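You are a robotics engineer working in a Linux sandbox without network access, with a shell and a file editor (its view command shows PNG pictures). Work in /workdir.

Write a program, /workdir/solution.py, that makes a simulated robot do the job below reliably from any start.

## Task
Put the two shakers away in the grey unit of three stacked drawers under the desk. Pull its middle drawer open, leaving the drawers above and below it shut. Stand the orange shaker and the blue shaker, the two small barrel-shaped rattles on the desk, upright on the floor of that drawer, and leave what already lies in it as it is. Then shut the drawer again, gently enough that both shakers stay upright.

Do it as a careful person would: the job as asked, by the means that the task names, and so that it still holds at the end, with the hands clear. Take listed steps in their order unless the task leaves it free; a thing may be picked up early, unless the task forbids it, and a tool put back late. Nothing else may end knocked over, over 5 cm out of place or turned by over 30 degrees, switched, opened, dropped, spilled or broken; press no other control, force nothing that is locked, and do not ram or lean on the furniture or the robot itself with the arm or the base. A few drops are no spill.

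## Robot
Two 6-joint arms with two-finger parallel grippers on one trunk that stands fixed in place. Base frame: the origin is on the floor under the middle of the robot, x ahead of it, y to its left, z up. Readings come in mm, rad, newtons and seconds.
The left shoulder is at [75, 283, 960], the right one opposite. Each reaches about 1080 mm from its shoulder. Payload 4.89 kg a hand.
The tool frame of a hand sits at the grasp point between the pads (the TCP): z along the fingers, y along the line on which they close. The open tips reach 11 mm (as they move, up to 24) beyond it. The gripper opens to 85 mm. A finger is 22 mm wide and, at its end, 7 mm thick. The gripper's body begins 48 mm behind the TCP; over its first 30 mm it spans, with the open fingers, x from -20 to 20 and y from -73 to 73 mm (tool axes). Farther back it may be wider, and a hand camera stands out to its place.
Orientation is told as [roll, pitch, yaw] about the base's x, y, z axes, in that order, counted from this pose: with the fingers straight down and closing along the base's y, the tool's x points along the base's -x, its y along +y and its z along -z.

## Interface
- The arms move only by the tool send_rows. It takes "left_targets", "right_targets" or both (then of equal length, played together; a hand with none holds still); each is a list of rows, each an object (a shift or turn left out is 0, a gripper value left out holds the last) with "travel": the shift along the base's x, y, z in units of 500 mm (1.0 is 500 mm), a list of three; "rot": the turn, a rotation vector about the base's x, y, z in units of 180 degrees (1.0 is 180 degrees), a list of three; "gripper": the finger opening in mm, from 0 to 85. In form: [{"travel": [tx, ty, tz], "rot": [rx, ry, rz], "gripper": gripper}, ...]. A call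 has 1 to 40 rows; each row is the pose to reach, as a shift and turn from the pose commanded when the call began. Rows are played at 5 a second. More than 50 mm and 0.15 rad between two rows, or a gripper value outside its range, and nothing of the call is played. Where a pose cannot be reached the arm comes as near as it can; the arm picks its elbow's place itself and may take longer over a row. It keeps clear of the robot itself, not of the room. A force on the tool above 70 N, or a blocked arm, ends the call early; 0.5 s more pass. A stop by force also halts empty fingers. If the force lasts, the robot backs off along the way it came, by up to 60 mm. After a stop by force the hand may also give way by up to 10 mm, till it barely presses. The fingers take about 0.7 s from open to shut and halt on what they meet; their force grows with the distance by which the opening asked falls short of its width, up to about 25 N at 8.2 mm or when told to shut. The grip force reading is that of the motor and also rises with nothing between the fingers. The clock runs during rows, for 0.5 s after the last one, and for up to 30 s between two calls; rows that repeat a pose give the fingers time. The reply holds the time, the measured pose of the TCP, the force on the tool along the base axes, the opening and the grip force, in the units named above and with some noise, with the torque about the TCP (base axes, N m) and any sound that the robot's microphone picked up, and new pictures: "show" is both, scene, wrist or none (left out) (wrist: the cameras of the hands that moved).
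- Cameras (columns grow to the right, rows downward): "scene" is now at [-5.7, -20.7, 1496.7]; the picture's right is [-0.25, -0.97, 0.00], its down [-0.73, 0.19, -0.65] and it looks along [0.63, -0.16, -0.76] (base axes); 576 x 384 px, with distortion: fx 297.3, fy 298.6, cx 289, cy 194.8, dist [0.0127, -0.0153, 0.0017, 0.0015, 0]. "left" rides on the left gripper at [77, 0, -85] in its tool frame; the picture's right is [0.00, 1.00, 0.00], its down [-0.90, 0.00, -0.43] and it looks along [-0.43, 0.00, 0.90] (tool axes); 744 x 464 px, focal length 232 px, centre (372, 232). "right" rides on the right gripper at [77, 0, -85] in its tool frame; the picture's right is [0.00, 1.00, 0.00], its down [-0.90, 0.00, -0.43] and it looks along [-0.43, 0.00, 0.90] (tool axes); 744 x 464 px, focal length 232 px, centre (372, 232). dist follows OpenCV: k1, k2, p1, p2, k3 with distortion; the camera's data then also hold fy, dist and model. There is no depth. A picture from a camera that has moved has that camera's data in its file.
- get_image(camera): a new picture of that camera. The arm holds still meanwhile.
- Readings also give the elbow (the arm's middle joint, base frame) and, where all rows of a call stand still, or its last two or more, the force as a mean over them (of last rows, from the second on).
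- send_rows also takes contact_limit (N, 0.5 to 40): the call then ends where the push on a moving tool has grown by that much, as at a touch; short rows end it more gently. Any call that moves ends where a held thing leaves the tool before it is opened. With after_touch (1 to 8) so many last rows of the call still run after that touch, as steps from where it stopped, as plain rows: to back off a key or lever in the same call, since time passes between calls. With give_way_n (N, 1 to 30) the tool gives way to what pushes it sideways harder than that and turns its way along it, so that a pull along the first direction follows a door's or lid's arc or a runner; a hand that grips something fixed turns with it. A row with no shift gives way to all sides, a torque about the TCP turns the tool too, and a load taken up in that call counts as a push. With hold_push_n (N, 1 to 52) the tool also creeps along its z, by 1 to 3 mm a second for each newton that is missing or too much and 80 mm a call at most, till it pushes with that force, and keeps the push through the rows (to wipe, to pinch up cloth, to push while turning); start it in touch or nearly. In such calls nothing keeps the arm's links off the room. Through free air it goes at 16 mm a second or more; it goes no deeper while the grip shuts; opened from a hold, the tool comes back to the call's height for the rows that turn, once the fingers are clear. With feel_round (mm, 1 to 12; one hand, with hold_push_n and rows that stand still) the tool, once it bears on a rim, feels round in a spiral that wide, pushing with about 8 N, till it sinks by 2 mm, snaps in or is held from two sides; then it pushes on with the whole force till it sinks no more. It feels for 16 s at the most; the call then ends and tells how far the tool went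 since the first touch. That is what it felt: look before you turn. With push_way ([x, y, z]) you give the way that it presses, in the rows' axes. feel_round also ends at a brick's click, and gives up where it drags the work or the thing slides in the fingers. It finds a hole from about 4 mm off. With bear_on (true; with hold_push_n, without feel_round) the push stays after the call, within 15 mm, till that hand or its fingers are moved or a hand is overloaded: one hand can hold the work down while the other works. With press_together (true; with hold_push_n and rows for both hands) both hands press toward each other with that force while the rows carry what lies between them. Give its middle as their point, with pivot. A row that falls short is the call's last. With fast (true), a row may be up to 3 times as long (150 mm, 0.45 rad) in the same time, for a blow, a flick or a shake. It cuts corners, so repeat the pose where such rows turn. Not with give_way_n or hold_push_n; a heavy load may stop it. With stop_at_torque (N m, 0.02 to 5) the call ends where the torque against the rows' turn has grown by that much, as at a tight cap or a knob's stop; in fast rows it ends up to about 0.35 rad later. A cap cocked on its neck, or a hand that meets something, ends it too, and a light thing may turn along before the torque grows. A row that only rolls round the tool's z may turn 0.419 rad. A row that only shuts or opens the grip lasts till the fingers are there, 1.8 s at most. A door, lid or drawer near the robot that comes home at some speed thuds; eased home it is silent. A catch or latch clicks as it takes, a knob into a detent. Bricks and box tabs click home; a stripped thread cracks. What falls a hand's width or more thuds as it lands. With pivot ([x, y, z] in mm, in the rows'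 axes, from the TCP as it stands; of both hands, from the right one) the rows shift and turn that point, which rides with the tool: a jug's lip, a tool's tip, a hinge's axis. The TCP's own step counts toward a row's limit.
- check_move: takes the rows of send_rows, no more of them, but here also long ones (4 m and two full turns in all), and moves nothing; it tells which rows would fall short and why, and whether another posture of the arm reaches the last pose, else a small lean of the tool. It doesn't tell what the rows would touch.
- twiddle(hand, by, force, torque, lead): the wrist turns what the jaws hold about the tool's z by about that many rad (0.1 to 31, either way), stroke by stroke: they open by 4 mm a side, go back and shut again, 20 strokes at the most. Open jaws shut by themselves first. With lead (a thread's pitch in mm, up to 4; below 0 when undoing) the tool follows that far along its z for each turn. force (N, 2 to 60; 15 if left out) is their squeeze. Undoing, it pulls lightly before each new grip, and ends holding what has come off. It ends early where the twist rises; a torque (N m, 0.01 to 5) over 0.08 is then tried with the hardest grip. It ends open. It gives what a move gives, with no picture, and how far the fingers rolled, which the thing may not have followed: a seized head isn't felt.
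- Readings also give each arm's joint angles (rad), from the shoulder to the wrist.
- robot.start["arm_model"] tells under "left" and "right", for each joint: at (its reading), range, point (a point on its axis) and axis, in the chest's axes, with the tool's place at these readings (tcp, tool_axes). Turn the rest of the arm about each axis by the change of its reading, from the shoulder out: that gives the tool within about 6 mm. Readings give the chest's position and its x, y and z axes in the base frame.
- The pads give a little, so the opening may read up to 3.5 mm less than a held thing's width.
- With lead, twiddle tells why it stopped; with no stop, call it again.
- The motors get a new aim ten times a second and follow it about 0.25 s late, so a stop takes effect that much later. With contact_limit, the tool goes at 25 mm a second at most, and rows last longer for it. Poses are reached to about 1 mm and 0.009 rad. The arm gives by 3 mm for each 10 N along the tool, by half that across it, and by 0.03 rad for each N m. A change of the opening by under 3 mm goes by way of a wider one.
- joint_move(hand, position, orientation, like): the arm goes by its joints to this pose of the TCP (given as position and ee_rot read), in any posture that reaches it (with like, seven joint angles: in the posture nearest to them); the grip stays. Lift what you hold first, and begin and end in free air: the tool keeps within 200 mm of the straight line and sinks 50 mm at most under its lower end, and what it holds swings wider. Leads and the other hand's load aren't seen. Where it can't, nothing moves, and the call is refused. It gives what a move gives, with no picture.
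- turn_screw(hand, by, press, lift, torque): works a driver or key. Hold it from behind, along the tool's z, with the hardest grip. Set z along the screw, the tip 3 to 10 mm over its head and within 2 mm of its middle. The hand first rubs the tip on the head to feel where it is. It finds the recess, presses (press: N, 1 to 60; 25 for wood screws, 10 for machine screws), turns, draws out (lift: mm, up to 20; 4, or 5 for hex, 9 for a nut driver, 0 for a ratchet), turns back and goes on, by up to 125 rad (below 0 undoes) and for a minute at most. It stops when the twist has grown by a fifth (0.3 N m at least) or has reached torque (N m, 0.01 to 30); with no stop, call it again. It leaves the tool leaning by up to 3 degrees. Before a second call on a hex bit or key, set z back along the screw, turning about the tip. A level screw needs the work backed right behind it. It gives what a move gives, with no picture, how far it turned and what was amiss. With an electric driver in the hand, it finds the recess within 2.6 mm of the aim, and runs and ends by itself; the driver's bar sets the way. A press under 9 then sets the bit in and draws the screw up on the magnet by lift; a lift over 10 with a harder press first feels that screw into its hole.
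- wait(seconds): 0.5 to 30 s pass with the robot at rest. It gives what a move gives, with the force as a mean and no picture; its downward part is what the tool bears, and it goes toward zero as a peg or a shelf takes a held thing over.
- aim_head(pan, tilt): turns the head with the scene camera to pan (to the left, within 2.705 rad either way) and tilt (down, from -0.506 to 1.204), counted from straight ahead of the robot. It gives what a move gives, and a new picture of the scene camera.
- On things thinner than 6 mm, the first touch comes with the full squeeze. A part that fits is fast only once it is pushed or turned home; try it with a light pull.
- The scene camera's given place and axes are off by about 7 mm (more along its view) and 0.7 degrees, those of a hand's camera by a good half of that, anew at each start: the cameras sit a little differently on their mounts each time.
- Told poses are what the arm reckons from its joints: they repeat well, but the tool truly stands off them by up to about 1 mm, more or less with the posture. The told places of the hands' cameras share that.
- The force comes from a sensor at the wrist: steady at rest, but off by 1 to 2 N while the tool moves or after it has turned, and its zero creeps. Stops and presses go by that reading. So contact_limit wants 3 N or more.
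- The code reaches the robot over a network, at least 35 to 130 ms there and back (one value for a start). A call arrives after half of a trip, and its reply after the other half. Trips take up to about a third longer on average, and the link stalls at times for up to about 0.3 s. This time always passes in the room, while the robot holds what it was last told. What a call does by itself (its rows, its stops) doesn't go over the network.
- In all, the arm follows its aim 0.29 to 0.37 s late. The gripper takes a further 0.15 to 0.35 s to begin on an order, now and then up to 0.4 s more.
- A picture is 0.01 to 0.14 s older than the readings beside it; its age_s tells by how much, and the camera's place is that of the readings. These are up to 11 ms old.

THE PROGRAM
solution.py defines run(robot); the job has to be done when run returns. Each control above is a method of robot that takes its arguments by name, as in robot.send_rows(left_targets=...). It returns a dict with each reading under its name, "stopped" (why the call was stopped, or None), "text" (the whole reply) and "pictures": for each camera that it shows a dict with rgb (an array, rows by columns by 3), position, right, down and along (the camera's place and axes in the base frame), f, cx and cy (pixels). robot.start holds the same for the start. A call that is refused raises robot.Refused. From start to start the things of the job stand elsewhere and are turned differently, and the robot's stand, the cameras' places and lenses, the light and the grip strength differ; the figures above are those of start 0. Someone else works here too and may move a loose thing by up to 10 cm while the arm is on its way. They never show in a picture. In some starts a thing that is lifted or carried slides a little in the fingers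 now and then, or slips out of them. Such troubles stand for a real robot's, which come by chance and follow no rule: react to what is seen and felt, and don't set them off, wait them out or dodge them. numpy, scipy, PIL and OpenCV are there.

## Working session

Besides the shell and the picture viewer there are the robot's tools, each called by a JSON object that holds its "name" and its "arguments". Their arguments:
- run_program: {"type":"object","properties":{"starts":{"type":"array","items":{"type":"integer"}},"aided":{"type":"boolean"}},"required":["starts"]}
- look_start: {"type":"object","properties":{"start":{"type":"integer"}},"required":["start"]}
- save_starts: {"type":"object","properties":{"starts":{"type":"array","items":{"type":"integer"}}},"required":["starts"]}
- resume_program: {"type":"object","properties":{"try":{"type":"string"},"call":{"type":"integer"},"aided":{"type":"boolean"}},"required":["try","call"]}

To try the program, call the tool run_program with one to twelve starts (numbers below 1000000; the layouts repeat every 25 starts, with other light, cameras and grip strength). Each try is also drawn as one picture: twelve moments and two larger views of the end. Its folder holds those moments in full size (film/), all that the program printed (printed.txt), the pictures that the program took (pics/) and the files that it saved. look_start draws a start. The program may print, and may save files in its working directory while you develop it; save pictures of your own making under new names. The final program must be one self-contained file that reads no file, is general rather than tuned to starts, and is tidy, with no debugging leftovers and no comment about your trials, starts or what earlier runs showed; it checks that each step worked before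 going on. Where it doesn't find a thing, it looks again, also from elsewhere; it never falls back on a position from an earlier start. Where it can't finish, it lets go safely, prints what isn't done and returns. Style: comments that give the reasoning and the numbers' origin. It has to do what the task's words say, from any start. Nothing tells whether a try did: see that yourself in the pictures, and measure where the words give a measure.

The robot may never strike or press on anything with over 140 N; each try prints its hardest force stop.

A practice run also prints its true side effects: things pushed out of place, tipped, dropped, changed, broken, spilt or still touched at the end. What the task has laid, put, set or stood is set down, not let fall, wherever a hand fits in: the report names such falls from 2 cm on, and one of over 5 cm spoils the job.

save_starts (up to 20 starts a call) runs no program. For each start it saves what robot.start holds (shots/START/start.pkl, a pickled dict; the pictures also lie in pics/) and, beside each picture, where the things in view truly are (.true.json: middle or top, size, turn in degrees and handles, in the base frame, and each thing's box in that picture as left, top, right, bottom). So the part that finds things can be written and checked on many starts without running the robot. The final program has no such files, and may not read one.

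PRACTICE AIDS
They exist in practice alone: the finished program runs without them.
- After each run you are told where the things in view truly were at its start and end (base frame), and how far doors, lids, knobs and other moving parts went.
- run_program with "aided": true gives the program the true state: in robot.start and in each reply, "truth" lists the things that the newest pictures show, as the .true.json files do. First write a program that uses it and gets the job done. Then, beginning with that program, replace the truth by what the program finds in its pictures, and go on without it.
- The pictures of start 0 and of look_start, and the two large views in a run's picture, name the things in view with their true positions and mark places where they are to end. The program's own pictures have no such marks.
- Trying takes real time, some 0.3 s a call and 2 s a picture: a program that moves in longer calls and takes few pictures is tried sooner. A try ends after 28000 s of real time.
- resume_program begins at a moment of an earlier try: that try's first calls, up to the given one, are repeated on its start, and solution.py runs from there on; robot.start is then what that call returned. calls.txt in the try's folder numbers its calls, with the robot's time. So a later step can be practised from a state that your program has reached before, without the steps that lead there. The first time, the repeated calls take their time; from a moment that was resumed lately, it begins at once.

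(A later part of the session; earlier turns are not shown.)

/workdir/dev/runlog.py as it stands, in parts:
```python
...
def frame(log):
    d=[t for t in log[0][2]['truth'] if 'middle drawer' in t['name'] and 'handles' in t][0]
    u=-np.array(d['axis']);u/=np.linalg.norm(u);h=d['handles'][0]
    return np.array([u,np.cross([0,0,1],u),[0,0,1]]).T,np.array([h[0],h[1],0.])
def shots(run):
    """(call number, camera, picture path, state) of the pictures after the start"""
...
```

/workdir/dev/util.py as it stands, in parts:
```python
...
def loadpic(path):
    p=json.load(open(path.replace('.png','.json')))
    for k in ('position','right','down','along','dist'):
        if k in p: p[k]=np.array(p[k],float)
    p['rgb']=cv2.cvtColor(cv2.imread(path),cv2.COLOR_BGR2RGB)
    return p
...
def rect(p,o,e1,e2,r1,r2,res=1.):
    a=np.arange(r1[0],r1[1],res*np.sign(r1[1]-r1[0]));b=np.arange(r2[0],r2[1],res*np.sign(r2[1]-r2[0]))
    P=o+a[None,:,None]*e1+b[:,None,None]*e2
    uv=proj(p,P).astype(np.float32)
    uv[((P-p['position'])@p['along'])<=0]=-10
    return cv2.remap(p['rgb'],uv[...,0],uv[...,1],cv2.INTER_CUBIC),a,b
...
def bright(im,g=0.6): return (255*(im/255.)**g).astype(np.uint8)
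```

```bash
cd /workdir/dev && cat aided_job.py dbg.py util.py runlog.py offline.py
```

```text
def truth_list(rep): return rep.get('truth') or []
def fake_spots(room, name):
    items=[((187,80),42),((205,20),32),((222,-110),38),((420,-100),80),((420,60),60)]
    spots=[]
    for u in np.arange(100,380,20):
        for v in np.arange(-120,121,20):
            if u-room.pulled>-90: continue
            c=min(np.hypot(u-a,v-b)-r for (a,b),r in items)-21
            p=room.to_base([u-room.pulled,v,DRAWER_FLOOR+45])
            c=min([c,u-70-21,164-abs(v)-21]+[np.linalg.norm((p-s.centre)[:2])-62 for n,s in room.shakers.items() if n!=name and s.centre[2]<600])
            if c>12: spots.append((-min(c,40)/25,p))
    return sorted(spots,key=lambda s:s[0])[:60]
def run(robot):
    d=Driver(robot)
    dr=[t for t in robot.start['truth'] if 'drawer' in t['name']][0]
    room=d.room=Room(*dr['handles'][0][:2],np.arctan2(-dr['axis'][1],-dr['axis'][0]))
    def update(rep,first=False):
        sh=[t for t in truth_list(rep) if t['name']=='shaker']
        for t in sh:
            c=np.array(t['centre'])
            if len(room.shakers)<2 and all(np.linalg.norm(c-s.centre)>30 for s in room.shakers.values()): room.shakers['s%d'%len(room.shakers)]=Shaker(c)
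            else:
                n=min(room.shakers,key=lambda n:np.linalg.norm(room.shakers[n].centre-c)) if len(sh)<2 else 's%d'%[id(x) for x in sh].index(id(t))
                if np.linalg.norm(room.shakers[n].centre-c)>3: note('moved',n,room.shakers[n].centre,c,t['tilt'])
                room.shakers[n]=Shaker(c)
    update(robot.start)
    def look(cam):
        d.picture(cam);update(d.now)
    def use(hand): d.travel(other_hand(hand),rest_joints(other_hand(hand)))
    def view(target,eyes,hands):
        c,hand,q=viewpoints(d,room.to_base(target),room.to_base(eyes),hands)[0]
        use(hand);d.travel(hand,q);look(hand)
    hand,p,A,pull=bar_grip(d)
    view([0,0,368],[[-330,0,640],[-330,100,640],[-330,-100,640],[-280,0,600],[-280,150,560]],[hand])
    view([0,0,368],[[-240,0,440],[-240,80,440],[-240,-80,440],[-200,0,480],[-200,120,480]],[hand])
    d.travel(hand,joints_for(hand,p-80*A[:,2],A),BAR_OPENING);look(hand)
    note(d.move_to(hand,p,A,step=15,contact_limit=8))
    d.set_opening(hand,0);p0=d.pose(hand)[0]
    note(d.move_by(hand,-20*room.inward,step=5))
    note(d.move_by(hand,-(pull-20)*room.inward,step=20,give_way_n=5))
    p1,A1=d.pose(hand);note('pulled',(p1-p0)@room.axes,Rotation.from_matrix(A1@A.T).as_rotvec())
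    room.pulled=(p0-p1)@room.inward
    d.set_opening(hand,BAR_OPENING);d.move_by(hand,-45*A1[:,2]);back=d.joints(hand);bar=hand
    m=70-room.pulled+140
    view([m,0,312],[[m,0,660],[m-40,0,660],[m,60,660],[m,-60,660]],[hand])
    view([m,0,312],[[m-30,0,860],[m-80,0,860],[m,60,860],[m,-60,860]],[hand])
    for name in ('s0','s1'):
        for h in HANDS: d.travel(h,rest_joints(h))
        t=room.to_base([100,0,750])-[0,0,1497]
        rep=d.call('aim_head',pan=float(np.arctan2(t[1],t[0])),tilt=float(np.arctan2(-t[2],np.hypot(t[0],t[1]))));update(rep)
        for attempt in range(4):
            spots=fake_spots(room,name)
            hand,p,A=plan_transfer(d,name,spots)
            use(hand);d.travel(hand,joints_for(hand,p-HOVER*A[:,2],A));look(hand)
            if np.linalg.norm(room.shakers[name].centre+GRIP_RISE*UP-p)<4: break
        d.move_to(hand,p,A,step=20);look(hand)
        if np.linalg.norm(room.shakers[name].centre+GRIP_RISE*UP-p)>4: print('moved late');return
        start=d.pose(hand)
        c,path=best_carry(d,hand,name,start,set_downs(d,hand,name,start[1],GRIP_RISE*UP,spots))
        d.set_opening(hand,0);look(hand)
        n=len(path[0]);cuts=[0,int(np.flatnonzero(room.to_unit(path[0])[:,0]<21)[0])+2,n-4]
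        for a,b in zip(cuts,cuts[1:]):
            st=d.follow(hand,(path[0][a:b+1],path[1][a:b+1]),step=30);look(hand)
            if st:
                print('STOP',st,room.to_unit(d.pose(hand)[0]));d.set_opening(hand,85);d.call('wait',seconds=2);d.move_by(hand,100*UP);look(hand);look('scene');return
        note(d.move_to(hand,path[0][-1]-8*UP,path[1][-1],step=5,contact_limit=4))
        d.set_opening(hand,RELEASE_OPENING);look(hand)
        d.move_by(hand,60*UP,step=15);d.move_by(hand,90*UP);look(hand)
    hand=bar;use(hand);d.travel(hand,back,BAR_OPENING);look(hand)
    note(d.move_to(hand,p1,A1,step=15,contact_limit=8));d.set_opening(hand,0)
    note(d.move_to(hand,p0-25*room.inward,A1,step=16,give_way_n=5))
    note(d.move_by(hand,35*room.inward,step=3,contact_limit=10));note('closed',(d.pose(hand)[0]-p0)@room.axes)
    d.set_opening(hand,BAR_OPENING);d.move_by(hand,-80*A1[:,2]);look(hand)


# ======== development logging (not part of the final program)
import pickle as _pickle, time as _time, traceback as _tb
class _Spy:
    def __init__(s, robot):
        s._r = robot; s.start = robot.start; s.Refused = robot.Refused; s.log = []; s.n = 0
        s.log.append(('start', {}, s._slim(robot.start)))
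    def _slim(s, rep):
        return {k: v for k, v in rep.items() if k != 'pictures'}
    def __getattr__(s, name):
        def f(**kw):
            rep = getattr(s._r, name)(**kw); s.n += 1
            s.log.append((name, kw, s._slim(rep)))
            h = 'left' if 'left_targets' in kw else 'right' if 'right_targets' in kw else None
            with open('trace.txt', 'a') as o:
                if h:
                    print(s.n, name, h, len(kw[h + '_targets']), {k: v for k, v in kw.items() if 'targets' not in k}, 't', rep['t'], rep[h + '_position'], 'F', rep[h + '_contact_force'], 'w', rep[h + '_width'], 'g', rep[h + '_grasp_force'], 'STOP ' + str(rep['stopped']) if rep['stopped'] else '', {k: v for k, v in rep.items() if 'sound' in k}, file=o)
                else: print(s.n, name, kw, file=o)
                tr = [(t['centre'], t.get('tilt')) for t in rep.get('truth', []) or [] if t['name'] == 'shaker']
                if tr and rep.get('pictures'): print('      truth', tr, file=o)
            return rep
        return f
def note(*a):
    with open('trace.txt', 'a') as o: print('   #', *a, file=o)
_run = run
def run(robot):
    np.set_printoptions(precision=2, suppress=True, linewidth=200)
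    spy = _Spy(robot); t0 = _time.process_time()
    try: _run(spy)
    except Exception: print(_tb.format_exc())
    finally:
        _pickle.dump(spy.log, open('log.pkl', 'wb')); note('cpu', _time.process_time() - t0)
import pickle,json,glob,numpy as np,cv2
def load(i):
    s=pickle.load(open(f'/workdir/shots/{i}/start.pkl','rb'))
    th={}
    for f in glob.glob(f'/workdir/shots/{i}/pics/*.true.json'):
        for t in json.load(open(f))['things']: th[(t['name'],tuple(t['centre']))]=t
    s['things']=list(th.values())
    d=[t for t in s['things'] if 'drawer' in t['name']][0]
    a=np.array(d['axis']);a/=np.linalg.norm(a)
    h=np.array(d['handles'][0]);
    u=-a; v=np.cross([0,0,1],u)
    s['R']=np.array([u,v,[0,0,1]]).T; s['o']=np.array([h[0],h[1],0.])
    return s
def loadpic(path):
    p=json.load(open(path.replace('.png','.json')))
    for k in ('position','right','down','along','dist'):
        if k in p: p[k]=np.array(p[k],float)
    p['rgb']=cv2.cvtColor(cv2.imread(path),cv2.COLOR_BGR2RGB)
    return p
def proj(p,P):
    P=np.asarray(P,float)-p['position']
    z=P@p['along'];x=P@p['right']/z;y=P@p['down']/z
    if p.get('dist') is not None:
        k1,k2,p1,p2,k3=p['dist'];r=x*x+y*y;g=1+k1*r+k2*r*r+k3*r**3
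        x,y=x*g+2*p1*x*y+p2*(r+2*x*x),y*g+p1*(r+2*y*y)+2*p2*x*y
    return np.stack([x*p['f']+p['cx'],y*p.get('fy',p['f'])+p['cy']],-1)
def ray(p,uv):
    uv=np.asarray(uv,float)
    K=np.array([[p['f'],0,p['cx']],[0,p.get('fy',p['f']),p['cy']],[0,0,1]])
    xy=cv2.undistortPoints(uv.reshape(-1,1,2),K,p.get('dist')).reshape(uv.shape)
    d=xy[...,:1]*p['right']+xy[...,1:]*p['down']+p['along']
    return d/np.linalg.norm(d,axis=-1,keepdims=True)
def onz(p,uv,z):
    d=ray(p,uv);return p['position']+d*((z-p['position'][2])/d[...,2:])
def rect(p,o,e1,e2,r1,r2,res=1.):
    a=np.arange(r1[0],r1[1],res*np.sign(r1[1]-r1[0]));b=np.arange(r2[0],r2[1],res*np.sign(r2[1]-r2[0]))
    P=o+a[None,:,None]*e1+b[:,None,None]*e2
    uv=proj(p,P).astype(np.float32)
    uv[((P-p['position'])@p['along'])<=0]=-10
    return cv2.remap(p['rgb'],uv[...,0],uv[...,1],cv2.INTER_CUBIC),a,b
def grid(im,a,b,step=100):
    im=cv2.cvtColor(im,cv2.COLOR_RGB2BGR).copy()
    for v in range(-3000,3000,step):
        i=np.argmin(abs(a-v))
        if abs(a[i]-v)<2 : cv2.line(im,(i,0),(i,8),(0,255,0),1);cv2.putText(im,str(v),(i-12,20),0,.35,(0,255,0),1); im[::6,i]=(0,255,0)
        j=np.argmin(abs(b-v))
        if abs(b[j]-v)<2 : cv2.line(im,(0,j),(8,j),(0,255,0),1);cv2.putText(im,str(v),(10,j+4),0,.35,(0,255,0),1); im[j,::6]=(0,255,0)
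    return im
def bright(im,g=0.6): return (255*(im/255.)**g).astype(np.uint8)
import pickle,glob,os,re,json,numpy as np
from util import *
def frame(log):
    d=[t for t in log[0][2]['truth'] if 'middle drawer' in t['name'] and 'handles' in t][0]
    u=-np.array(d['axis']);u/=np.linalg.norm(u);h=d['handles'][0]
    return np.array([u,np.cross([0,0,1],u),[0,0,1]]).T,np.array([h[0],h[1],0.])
def shots(run):
    """(call number, camera, picture path, state) of the pictures after the start"""
    log=pickle.load(open(run+'/log.pkl','rb'))
    files=sorted(f for f in glob.glob(run+'/pics/*.png') if not os.path.basename(f).startswith('000'))
    out=[];state={};k=0
    for n,(name,kw,rep) in enumerate(log):
        state={**state,**rep}
        if name in('get_image','aim_head'):
            out.append((n,kw.get('camera','scene'),files[k],state));k+=1
    assert k==len(files),(run,k,len(files))
    return log,out
import sys,time
from util import load
src=''.join(open(f'src/{f}.py').read() for f in ('0_head','a_arm','b_room','c_move','d_view','f_plan'))+open('aided_job.py').read()
exec(src)
np.set_printoptions(precision=2,suppress=True,linewidth=200)
def note(*a):
    if a!=(None,): print('   #',*a)
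class Fake:
    """kinematic stand-in for the robot"""
    class Refused(Exception): pass
    def __init__(s,i):
        s.start=load(i);s.start['truth']=s.start['things'];s.now=dict(s.start);s.n=0;s.rows=0
    def send_rows(s,**kw):
        s.n+=1
        for h in HANDS:
            if h+'_targets' in kw:
                rows=kw[h+'_targets'];s.rows+=len(rows);assert len(rows)<=40
                p=np.array(s.now[h+'_position']);R=Rotation.from_euler('xyz',s.now[h+'_ee_rot'])
                lp,lr=np.zeros(3),Rotation.identity()
                for r in rows:
                    t=np.array(r.get('travel',[0,0,0]))*500;w=Rotation.from_rotvec(np.array(r.get('rot',[0,0,0]))*np.pi)
                    assert np.linalg.norm(t-lp)<50 and (w*lr.inv()).magnitude()<0.15,(t,lp);lp,lr=t,w
                    if 'gripper' in r: s.now[h+'_width']=r['gripper']
                s.now[h+'_position']=(p+t).tolist();s.now[h+'_ee_rot']=(w*R).as_euler('xyz').tolist()
                s.now[h+'_joint angles']=np.insert(joints_for(h,p+t,(w*R).as_matrix()@FINGERS_DOWN),2,0).tolist()
                if h and s.now[h+'_width']==0 and p[2]>340:
                    for th in s.now['truth']:
                        if th['name']=='shaker' and np.linalg.norm(np.array(th['centre'])-p)<30: th['centre']=(np.array(th['centre'])+t).tolist()
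        s.now['truth']=s.now['truth'];return dict(s.now)
    def get_image(s,camera): return dict(s.now)
    def aim_head(s,**k): return dict(s.now)
for i in map(int,sys.argv[1:]):
    t=time.time();f=Fake(i);print('start',i)
    try: run(f)
    except Exception as e:
        import traceback;print(traceback.format_exc()[-500:])
    print('   calls',f.n,'rows',f.rows,'cpu',round(time.time()-t,1))
```

```bash
cd /workdir/dev && ls ../runs ../runs/006_start0 ../runs/006_start0/pics | head -120 && cat ../runs/006_start0/trace.txt | cut -c1-220
```

```text
../runs:
003_start4
004_start1
005_start2
005_start4
005_start9
006_start0
006_start11
006_start14
006_start18
006_start19
006_start20
006_start23
006_start3
006_start5
006_start9

../runs/006_start0:
calls.txt
film
film.png
log.pkl
pics
printed.txt
solution.py
trace.txt

../runs/006_start0/pics:
000_left.json
000_left.png
000_right.json
000_right.png
000_scene.json
000_scene.png
004_right.json
004_right.png
006_right.json
006_right.png
009_right.json
009_right.png
020_right.json
020_right.png
022_right.json
022_right.png
025_scene.json
025_scene.png
028_right.json
028_right.png
030_right.json
030_right.png
033_right.json
033_right.png
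035_right.json
035_right.png
038_right.json
038_right.png
041_right.json
041_right.png
045_right.json
045_right.png
048_scene.json
048_scene.png
051_left.json
051_left.png
053_left.json
053_left.png
055_left.json
055_left.png
058_left.json
058_left.png
060_left.json
060_left.png
064_left.json
064_left.png
068_left.json
068_left.png
073_right.json
073_right.png
082_right.json
082_right.png
   # bar grip 0.8780627447145253 right [ -3.86  -0.   372.6 ] [ 0.64 -0.   -0.77] 385.0
1 send_rows left 11 {} t 4.1 [430.0, 469.8, 1079.5] F [0.5, 0.1, 1.5] w 85.3 g 0.1  {}
2 send_rows right 15 {} t 7.9 [632.4, -140.2, 608.5] F [-1.2, -0.3, 0.2] w 85.3 g 0.2  {}
3 get_image {'camera': 'right'}
      truth [([764.0, 100.0, 795.0], 0), ([1018.0, 66.0, 795.0], 0)]
4 send_rows right 9 {} t 10.7 [676.7, -44.7, 463.7] F [-0.8, 0.2, -2.1] w 85.3 g 0.1  {}
5 get_image {'camera': 'right'}
      truth [([764.0, 100.0, 795.0], 0), ([1018.0, 66.0, 795.0], 0)]
6 send_rows right 16 {} t 14.8 [727.8, 6.0, 433.4] F [-0.5, -0.2, 1.5] w 33.9 g 0.0  {}
7 get_image {'camera': 'right'}
      truth [([764.0, 100.0, 795.0], 0), ([1018.0, 66.0, 795.0], 0)]
8 send_rows right 8 {'contact_limit': 8} t 18.9 [764.0, 41.9, 373.0] F [-0.3, -0.2, -0.2] w 33.9 g 0.0  {}
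   # None
9 send_rows right 1 {} t 20.2 [763.9, 41.6, 372.9] F [-1.1, -1.5, 0.5] w 11.6 g 24.6  {}
10 send_rows right 7 {} t 22.3 [751.5, 28.9, 372.9] F [4.0, 2.8, 0.4] w 11.6 g 24.8  {}
   # None
11 send_rows right 21 {'give_way_n': 5} t 27.3 [492.6, -229.9, 373.0] F [1.5, 1.9, 0.6] w 11.6 g 25.3  {}
   # None
   # pulled [-383.82   -0.14    0.1 ] [-0.  0.  0.]
12 send_rows right 1 {} t 28.8 [492.6, -229.8, 373.0] F [-0.6, -0.6, -0.2] w 34.5 g 0.0  {}
13 send_rows right 4 {} t 30.3 [472.6, -250.4, 407.9] F [-0.2, -0.8, -1.0] w 34.5 g 0.0  {}
14 send_rows right 24 {} t 36.5 [638.1, -132.8, 559.3] F [0.8, -2.0, 0.6] w 85.3 g 0.0  {}
15 get_image {'camera': 'right'}
      truth [([764.0, 100.0, 795.0], 0), ([1018.0, 66.0, 795.0], 0)]
16 send_rows right 8 {} t 39.1 [641.2, -148.4, 757.9] F [0.5, -1.3, 0.6] w 85.3 g 0.1  {}
17 get_image {'camera': 'right'}
      truth [([764.0, 100.0, 795.0], 0), ([1018.0, 66.0, 795.0], 0)]
18 send_rows right 16 {} t 43.2 [429.7, -470.0, 1079.4] F [-0.2, -0.7, -1.2] w 85.3 g 0.0  {}
19 aim_head {'pan': 0.13725872826883587, 'tilt': 0.7235280045564562}
      truth [([764.0, 100.0, 795.0], 0), ([1018.0, 66.0, 795.0], 0)]
   # transfer s0 right 0.0 -1.27 -2.47 [-243.82  -60.    367.  ]
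20 send_rows right 22 {} t 50.6 [764.3, 100.0, 905.2] F [-0.4, -1.4, -2.1] w 85.3 g 0.1  {}
21 get_image {'camera': 'right'}
      truth [([764.0, 100.0, 795.0], 0), ([1018.0, 66.0, 795.0], 0)]
22 send_rows right 8 {} t 53.1 [764.0, 99.8, 804.6] F [-0.7, -0.4, -1.8] w 85.3 g 0.0  {}
23 get_image {'camera': 'right'}
      truth [([764.0, 100.0, 795.0], 0), ([1018.0, 66.0, 795.0], 0)]
24 send_rows right 1 {} t 55.8 [763.9, 99.8, 805.0] F [-0.4, -0.9, -2.7] w 41.5 g 25.1  {}
25 get_image {'camera': 'right'}
      truth [([764.0, 100.0, 795.0], 0), ([1018.0, 66.0, 795.0], 0)]
26 send_rows right 7 {} t 58.0 [786.5, 36.6, 824.8] F [-0.6, -0.1, -2.2] w 41.5 g 24.5  {}
27 get_image {'camera': 'right'}
      truth [([787.0, 37.0, 815.0], 0), ([1018.0, 66.0, 795.0], 0)]
   # moved s0 [764. 100. 795.] [787.  37. 815.] 0
28 send_rows right 28 {} t 64.5 [637.5, -169.9, 402.3] F [-0.3, -0.8, -0.6] w 41.2 g 24.2  {}
29 get_image {'camera': 'right'}
      truth [([637.0, -170.0, 387.0], 0), ([1018.0, 66.0, 795.0], 0)]
   # moved s0 [787.  37. 815.] [ 637. -170.  387.] 0
30 send_rows right 11 {'contact_limit': 4} t 67.2 [637.6, -169.7, 372.2] F [0.6, 0.5, 0.7] w 41.2 g 24.5 STOP stopped in row 10 (right hand): the force on the tool changed by as much as was asked; the commanded pose now 
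   # stopped in row 10 (right hand): the force on the tool changed by as much as was asked; the commanded pose now lies on the row's line, as far along as the tool got
31 send_rows right 1 {} t 68.7 [636.7, -169.7, 372.4] F [0.3, 0.1, 0.0] w 66.4 g 0.1  {}
32 get_image {'camera': 'right'}
      truth [([636.0, -171.0, 357.0], 0), ([1018.0, 66.0, 795.0], 0)]
   # moved s0 [ 637. -170.  387.] [ 636. -171.  357.] 0
33 send_rows right 7 {} t 70.9 [636.7, -169.8, 431.7] F [-0.5, 0.6, 0.2] w 66.4 g 0.1  {}
34 send_rows right 5 {} t 72.7 [636.8, -169.6, 521.9] F [-0.1, 0.2, -0.3] w 66.4 g 0.1  {}
35 get_image {'camera': 'right'}
      truth [([636.0, -171.0, 357.0], 0), ([1018.0, 66.0, 795.0], 0)]
36 send_rows right 21 {} t 77.8 [429.8, -469.8, 1080.5] F [0.2, 0.9, -1.8] w 85.3 g 0.2  {}
37 aim_head {'pan': 0.13725872826883587, 'tilt': 0.7235280045564562}
      truth [([636.0, -171.0, 357.0], 0), ([1018.0, 66.0, 795.0], 0)]
   # transfer s1 left -32.0 -0.0 -2.43 [-103.82   60.    367.  ]
38 send_rows left 22 {} t 84.4 [966.8, 79.8, 889.9] F [0.1, -2.1, -0.4] w 85.3 g 0.0  {}
39 get_image {'camera': 'left'}
      truth [([636.0, -171.0, 357.0], 0), ([1018.0, 66.0, 795.0], 0)]
40 send_rows left 8 {} t 86.9 [1018.2, 66.3, 805.3] F [-0.5, -2.0, -0.8] w 85.3 g 0.0  {}
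41 get_image {'camera': 'left'}
      truth [([636.0, -171.0, 357.0], 0), ([1018.0, 66.0, 795.0], 0)]
42 send_rows left 1 {} t 89.2 [1018.1, 66.4, 805.4] F [-0.3, -1.6, -0.9] w 41.5 g 24.8  {}
43 get_image {'camera': 'left'}
      truth [([636.0, -171.0, 357.0], 0), ([1018.0, 67.0, 795.0], 0)]
44 send_rows left 13 {} t 92.7 [752.0, 57.3, 825.3] F [0.3, -0.8, 1.3] w 41.5 g 24.3  {}
45 get_image {'camera': 'left'}
      truth [([636.0, -171.0, 357.0], 0), ([752.0, 58.0, 815.0], 0)]
   # moved s1 [1018.   67.  795.] [752.  58. 815.] 0
46 send_rows left 20 {} t 97.5 [651.2, 14.7, 402.6] F [0.3, 0.7, 4.5] w 41.5 g 24.9  {}
47 get_image {'camera': 'left'}
      truth [([636.0, -171.0, 357.0], 0), ([650.0, 15.0, 393.0], 0)]
   # moved s1 [752.  58. 815.] [650.  15. 393.] 0
48 send_rows left 11 {'contact_limit': 4} t 100.4 [651.0, 13.4, 366.7] F [0.0, -0.2, 0.3] w 41.5 g 24.7 STOP stopped in row 11 (left hand): the force on the tool changed by as much as was asked; the commanded pose now li
   # stopped in row 11 (left hand): the force on the tool changed by as much as was asked; the commanded pose now lies on the row's line, as far along as the tool got
49 send_rows left 1 {} t 101.9 [651.1, 13.5, 366.7] F [0.0, -0.1, -0.2] w 66.7 g 0.0  {}
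50 get_image {'camera': 'left'}
      truth [([636.0, -170.0, 357.0], 0), ([650.0, 14.0, 357.0], 0)]
   # moved s1 [650.  15. 393.] [650.  14. 357.] 0
51 send_rows left 7 {} t 104.2 [650.6, 13.9, 426.1] F [0.6, -0.2, -0.3] w 66.7 g 0.1  {}
52 send_rows left 5 {} t 105.9 [651.2, 13.4, 516.9] F [-0.2, -0.1, -0.4] w 66.7 g 0.1  {}
53 get_image {'camera': 'left'}
      truth [([636.0, -170.0, 357.0], 0), ([650.0, 14.0, 357.0], 0)]
54 send_rows left 33 {} t 114.2 [429.6, 470.0, 1080.0] F [0.1, 0.0, -4.1] w 85.3 g 0.0  {}
55 send_rows right 26 {} t 120.5 [472.0, -251.2, 407.2] F [0.2, 0.7, -0.6] w 33.9 g 0.1  {}
56 get_image {'camera': 'right'}
      truth [([636.0, -170.0, 357.0], 0), ([650.0, 14.0, 357.0], 0)]
57 send_rows right 6 {'contact_limit': 8} t 123.3 [492.2, -229.2, 373.0] F [-0.8, -0.6, 0.3] w 33.9 g 0.0  {}
   # None
58 send_rows right 1 {} t 125.5 [493.0, -229.5, 372.6] F [-0.9, -1.8, 0.0] w 11.6 g 24.3  {}
59 send_rows right 25 {'give_way_n': 5} t 131.3 [745.5, 23.5, 372.6] F [-2.4, -2.1, -1.2] w 11.6 g 24.8  {}
   # None
60 send_rows right 14 {'contact_limit': 10} t 134.4 [764.1, 42.2, 372.6] F [-1.2, -0.9, -0.8] w 11.6 g 25.5 STOP stopped in row 13 (right hand): the force on the tool changed by as much as was asked; the commanded pose n
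   # stopped in row 13 (right hand): the force on the tool changed by as much as was asked; the commanded pose now lies on the row's line, as far along as the tool got
   # closed [ 0.57  0.28 -0.3 ]
61 send_rows right 1 {} t 136.7 [763.9, 42.0, 373.4] F [0.4, 1.6, 0.0] w 34.5 g 0.0  {}
62 send_rows right 5 {} t 138.4 [728.1, 5.9, 434.6] F [1.1, 0.6, -0.7] w 34.5 g 0.0  {}
63 get_image {'camera': 'right'}
      truth [([908.0, 101.0, 357.0], 0), ([922.0, 286.0, 357.0], 0)]
   # moved s0 [ 636. -170.  357.] [908. 101. 357.] 0
   # moved s1 [650.  14. 357.] [922. 286. 357.] 0
   # cpu 5.284667028
```

```bash
cd /workdir/dev && cat > sheet.py <<'EOF'
import sys,cv2,numpy as np,glob,os
def sheet(files,out,cols=3,w=620,gamma=0.75,labels=None):
    ims=[]
    for i,f in enumerate(files):
        im=cv2.imread(f) if isinstance(f,str) else f
        if isinstance(f,str): im=(255*(im/255.)**gamma).astype(np.uint8)
        h=int(w*464/744)
        s=min(w/im.shape[1],h/im.shape[0])
        im=cv2.resize(im,None,fx=s,fy=s,interpolation=cv2.INTER_AREA if s<1 else cv2.INTER_CUBIC)
        c=np.zeros((h,w,3),np.uint8);c[:im.shape[0],:im.shape[1]]=im[:h,:w]
        lab=labels[i] if labels else (f[-32:] if isinstance(f,str) else str(i))
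        cv2.putText(c,lab,(4,14),0,.45,(0,255,0),1);ims.append(c)
    while len(ims)%cols: ims.append(ims[0]*0)
    cv2.imwrite(out,np.vstack([np.hstack(ims[i:i+cols]) for i in range(0,len(ims),cols)]))
if __name__=='__main__':
    sheet(sys.argv[2:],sys.argv[1])
EOF
python3 sheet.py ../view/a.png $(ls ../runs/006_start0/pics/*.png | head -15)
```

```text
(no output)
```

View /workdir/view/a.png

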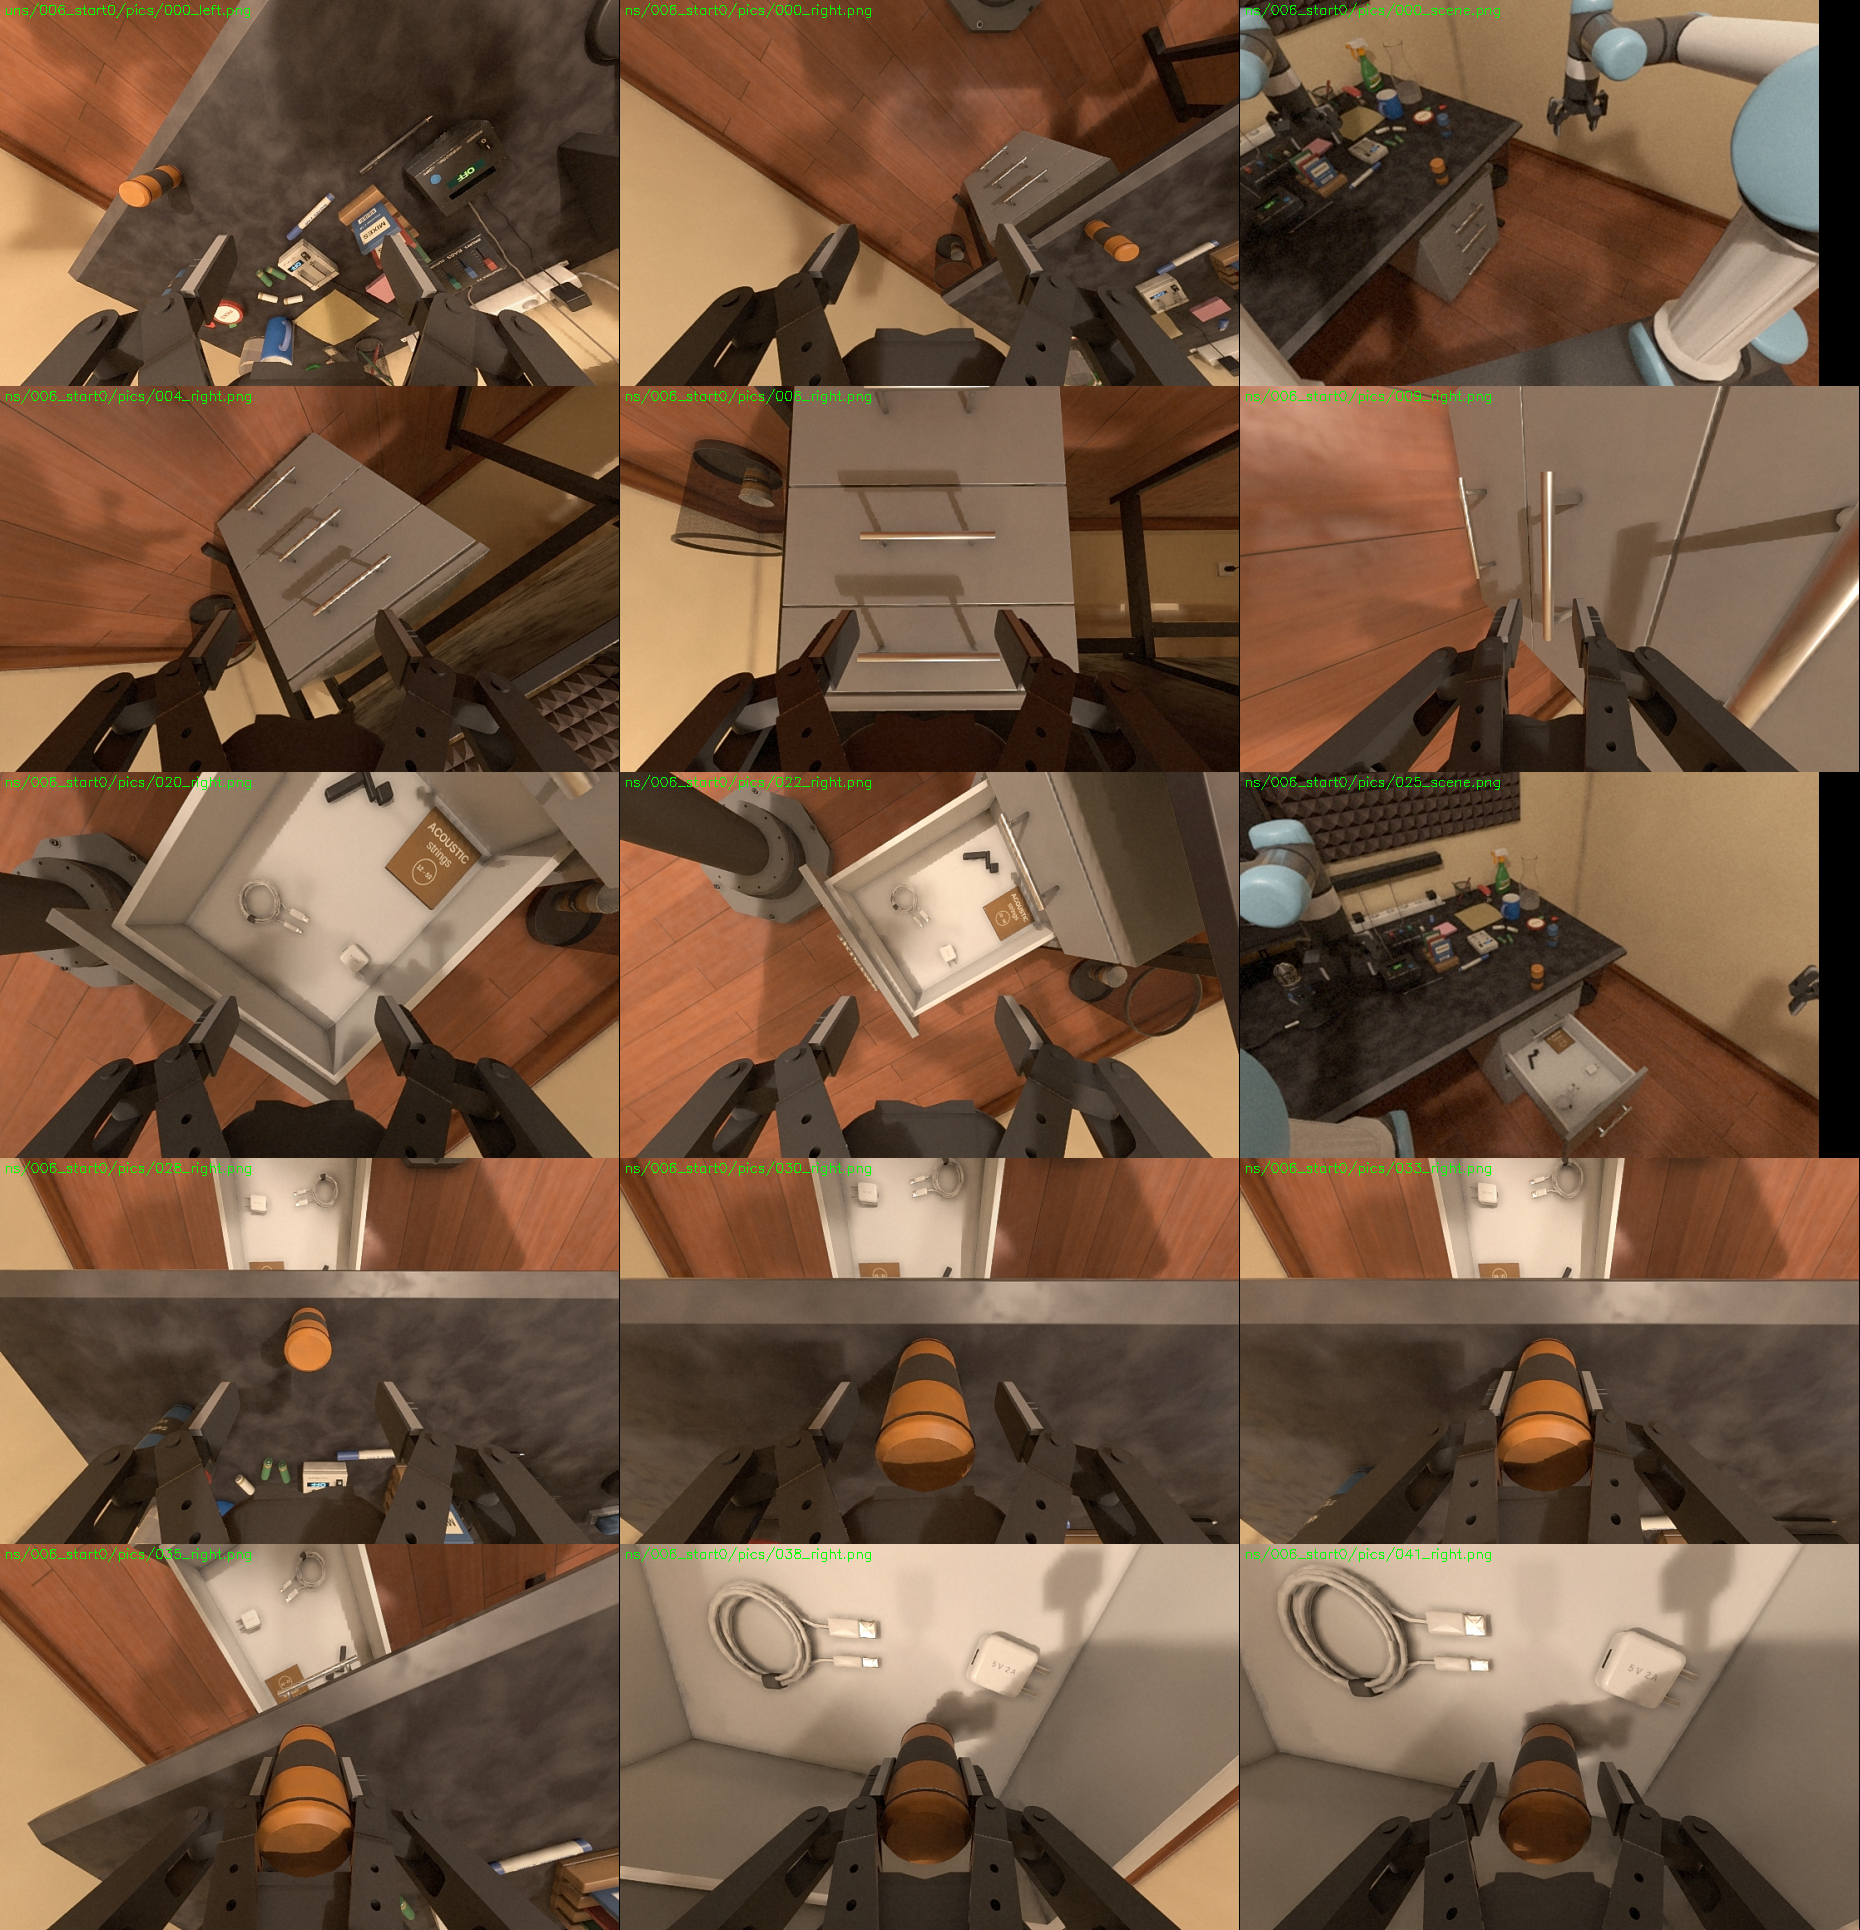

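```bash
cd /workdir/dev && python3 - <<'EOF'
from sheet import *
sheet([f'../shots/{i}/pics/000_scene.png' for i in range(20)],'../view/a.png',cols=4,w=500,gamma=0.7)
EOF
ls ../shots/0 ../shots/0/pics; cat ../shots/0/pics/000_scene.json
```

```text
../shots/0:
pics
start.pkl

../shots/0/pics:
000_left.json
000_left.png
000_left.true.json
000_right.json
000_right.png
000_right.true.json
000_scene.json
000_scene.png
000_scene.true.json
{"position": [-5.7, -20.7, 1496.7], "right": [-0.2495, -0.9684, 0.0], "down": [-0.7349, 0.1894, -0.6512], "along": [0.6306, -0.1625, -0.7589], "f": 297.3, "cx": 289.0, "cy": 194.8, "fy": 298.6, "dist": [0.0127, -0.0153, 0.0017, 0.0015, 0], "model": "radial", "age_s": 0.035}
```

View /workdir/view/a.png

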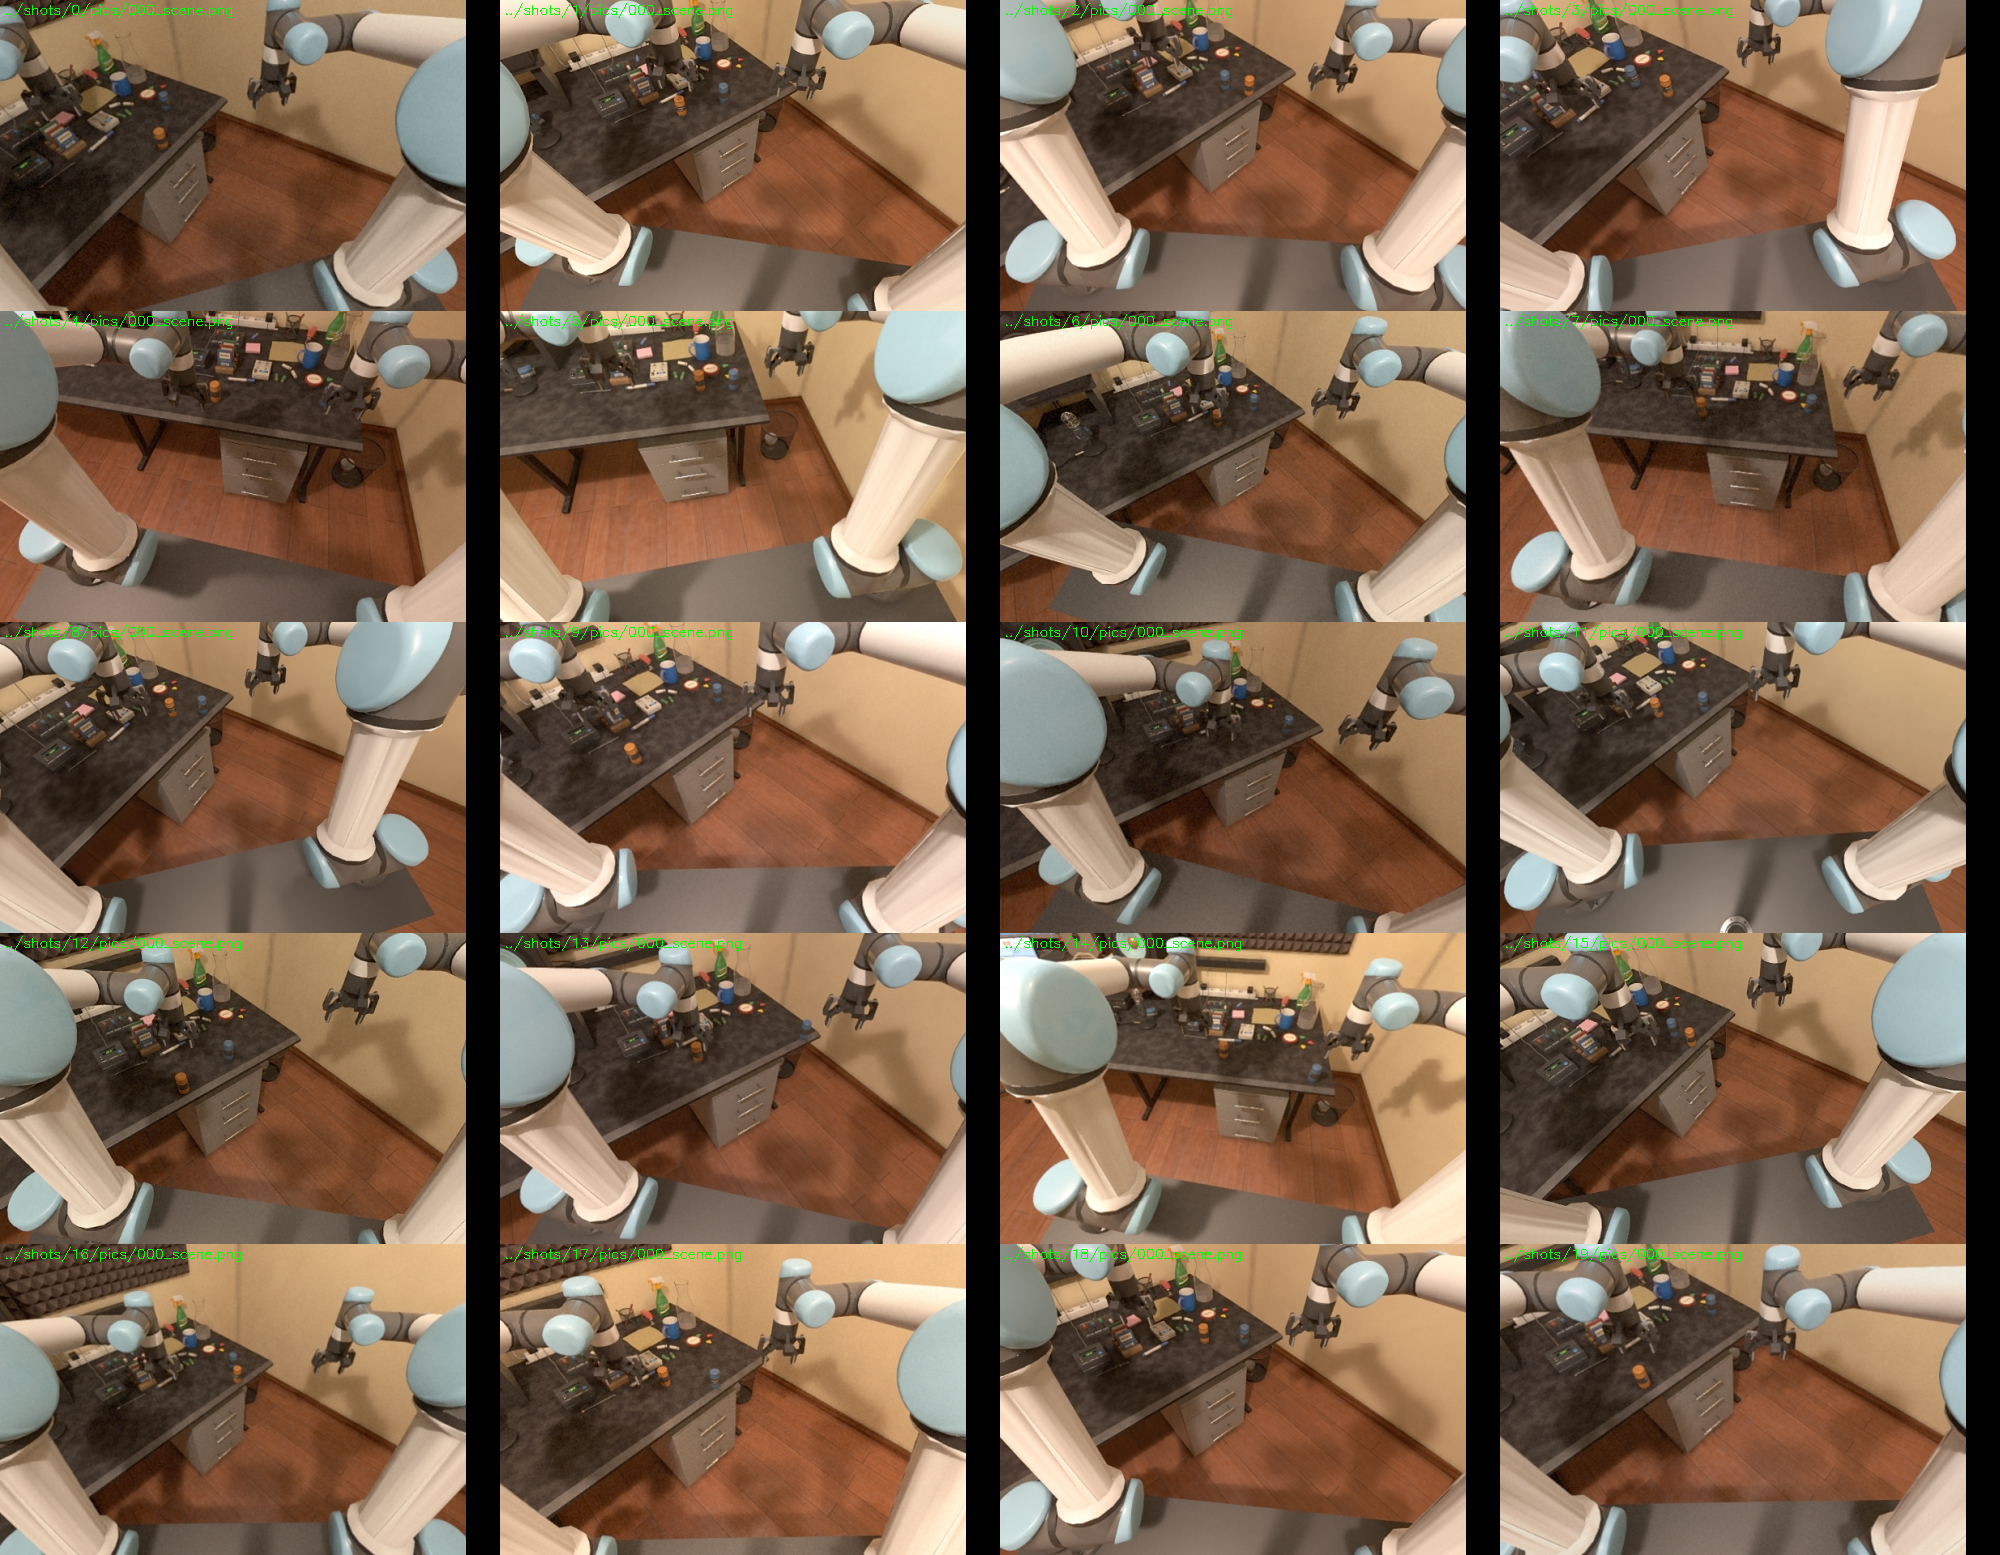

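```bash
cd /workdir/dev && python3 - <<'EOF'
from sheet import *
from runlog import *
import glob
rows=[]
for run in sorted(glob.glob('../runs/006*')):
    log,sh=shots(run);R,o=frame(log)
    row=[]
    for k in (0,1,2,-2,-1):
        n,cam,f,st=sh[k];p=loadpic(f)
        d=[t for t in st['truth'] if 'middle drawer' in t['name']]
        c=o+[0,0,368]
        if k==-2: c=np.array(sh[-2][3][cam+'_position']);c=o+R[:,0]*((c-o)@R[:,0]+29)+[0,0,368]
        dv=c-p['position'];dv/=np.linalg.norm(dv);e2=np.cross(dv,R[:,1]);e2/=np.linalg.norm(e2)
        if e2[2]>0:e2=-e2
        im,a,b=rect(p,c,-R[:,1],e2,(-120,120),(-45,45),0.65)
        im=cv2.cvtColor(bright(im,0.8),cv2.COLOR_RGB2BGR)
        for s in(-6,6):
            j=np.argmin(abs(b-s));im[j,:25]=(0,255,0);im[j,-25:]=(0,255,0)
        for s in(-85,85):
            j=np.argmin(abs(a-s));im[:25,j]=(0,255,0);im[-25:,j]=(0,255,0)
        row.append(im)
    rows.append(np.hstack(row))
cv2.imwrite('../view/a.png',np.vstack(rows))
EOF
```

```text
(no output)
```

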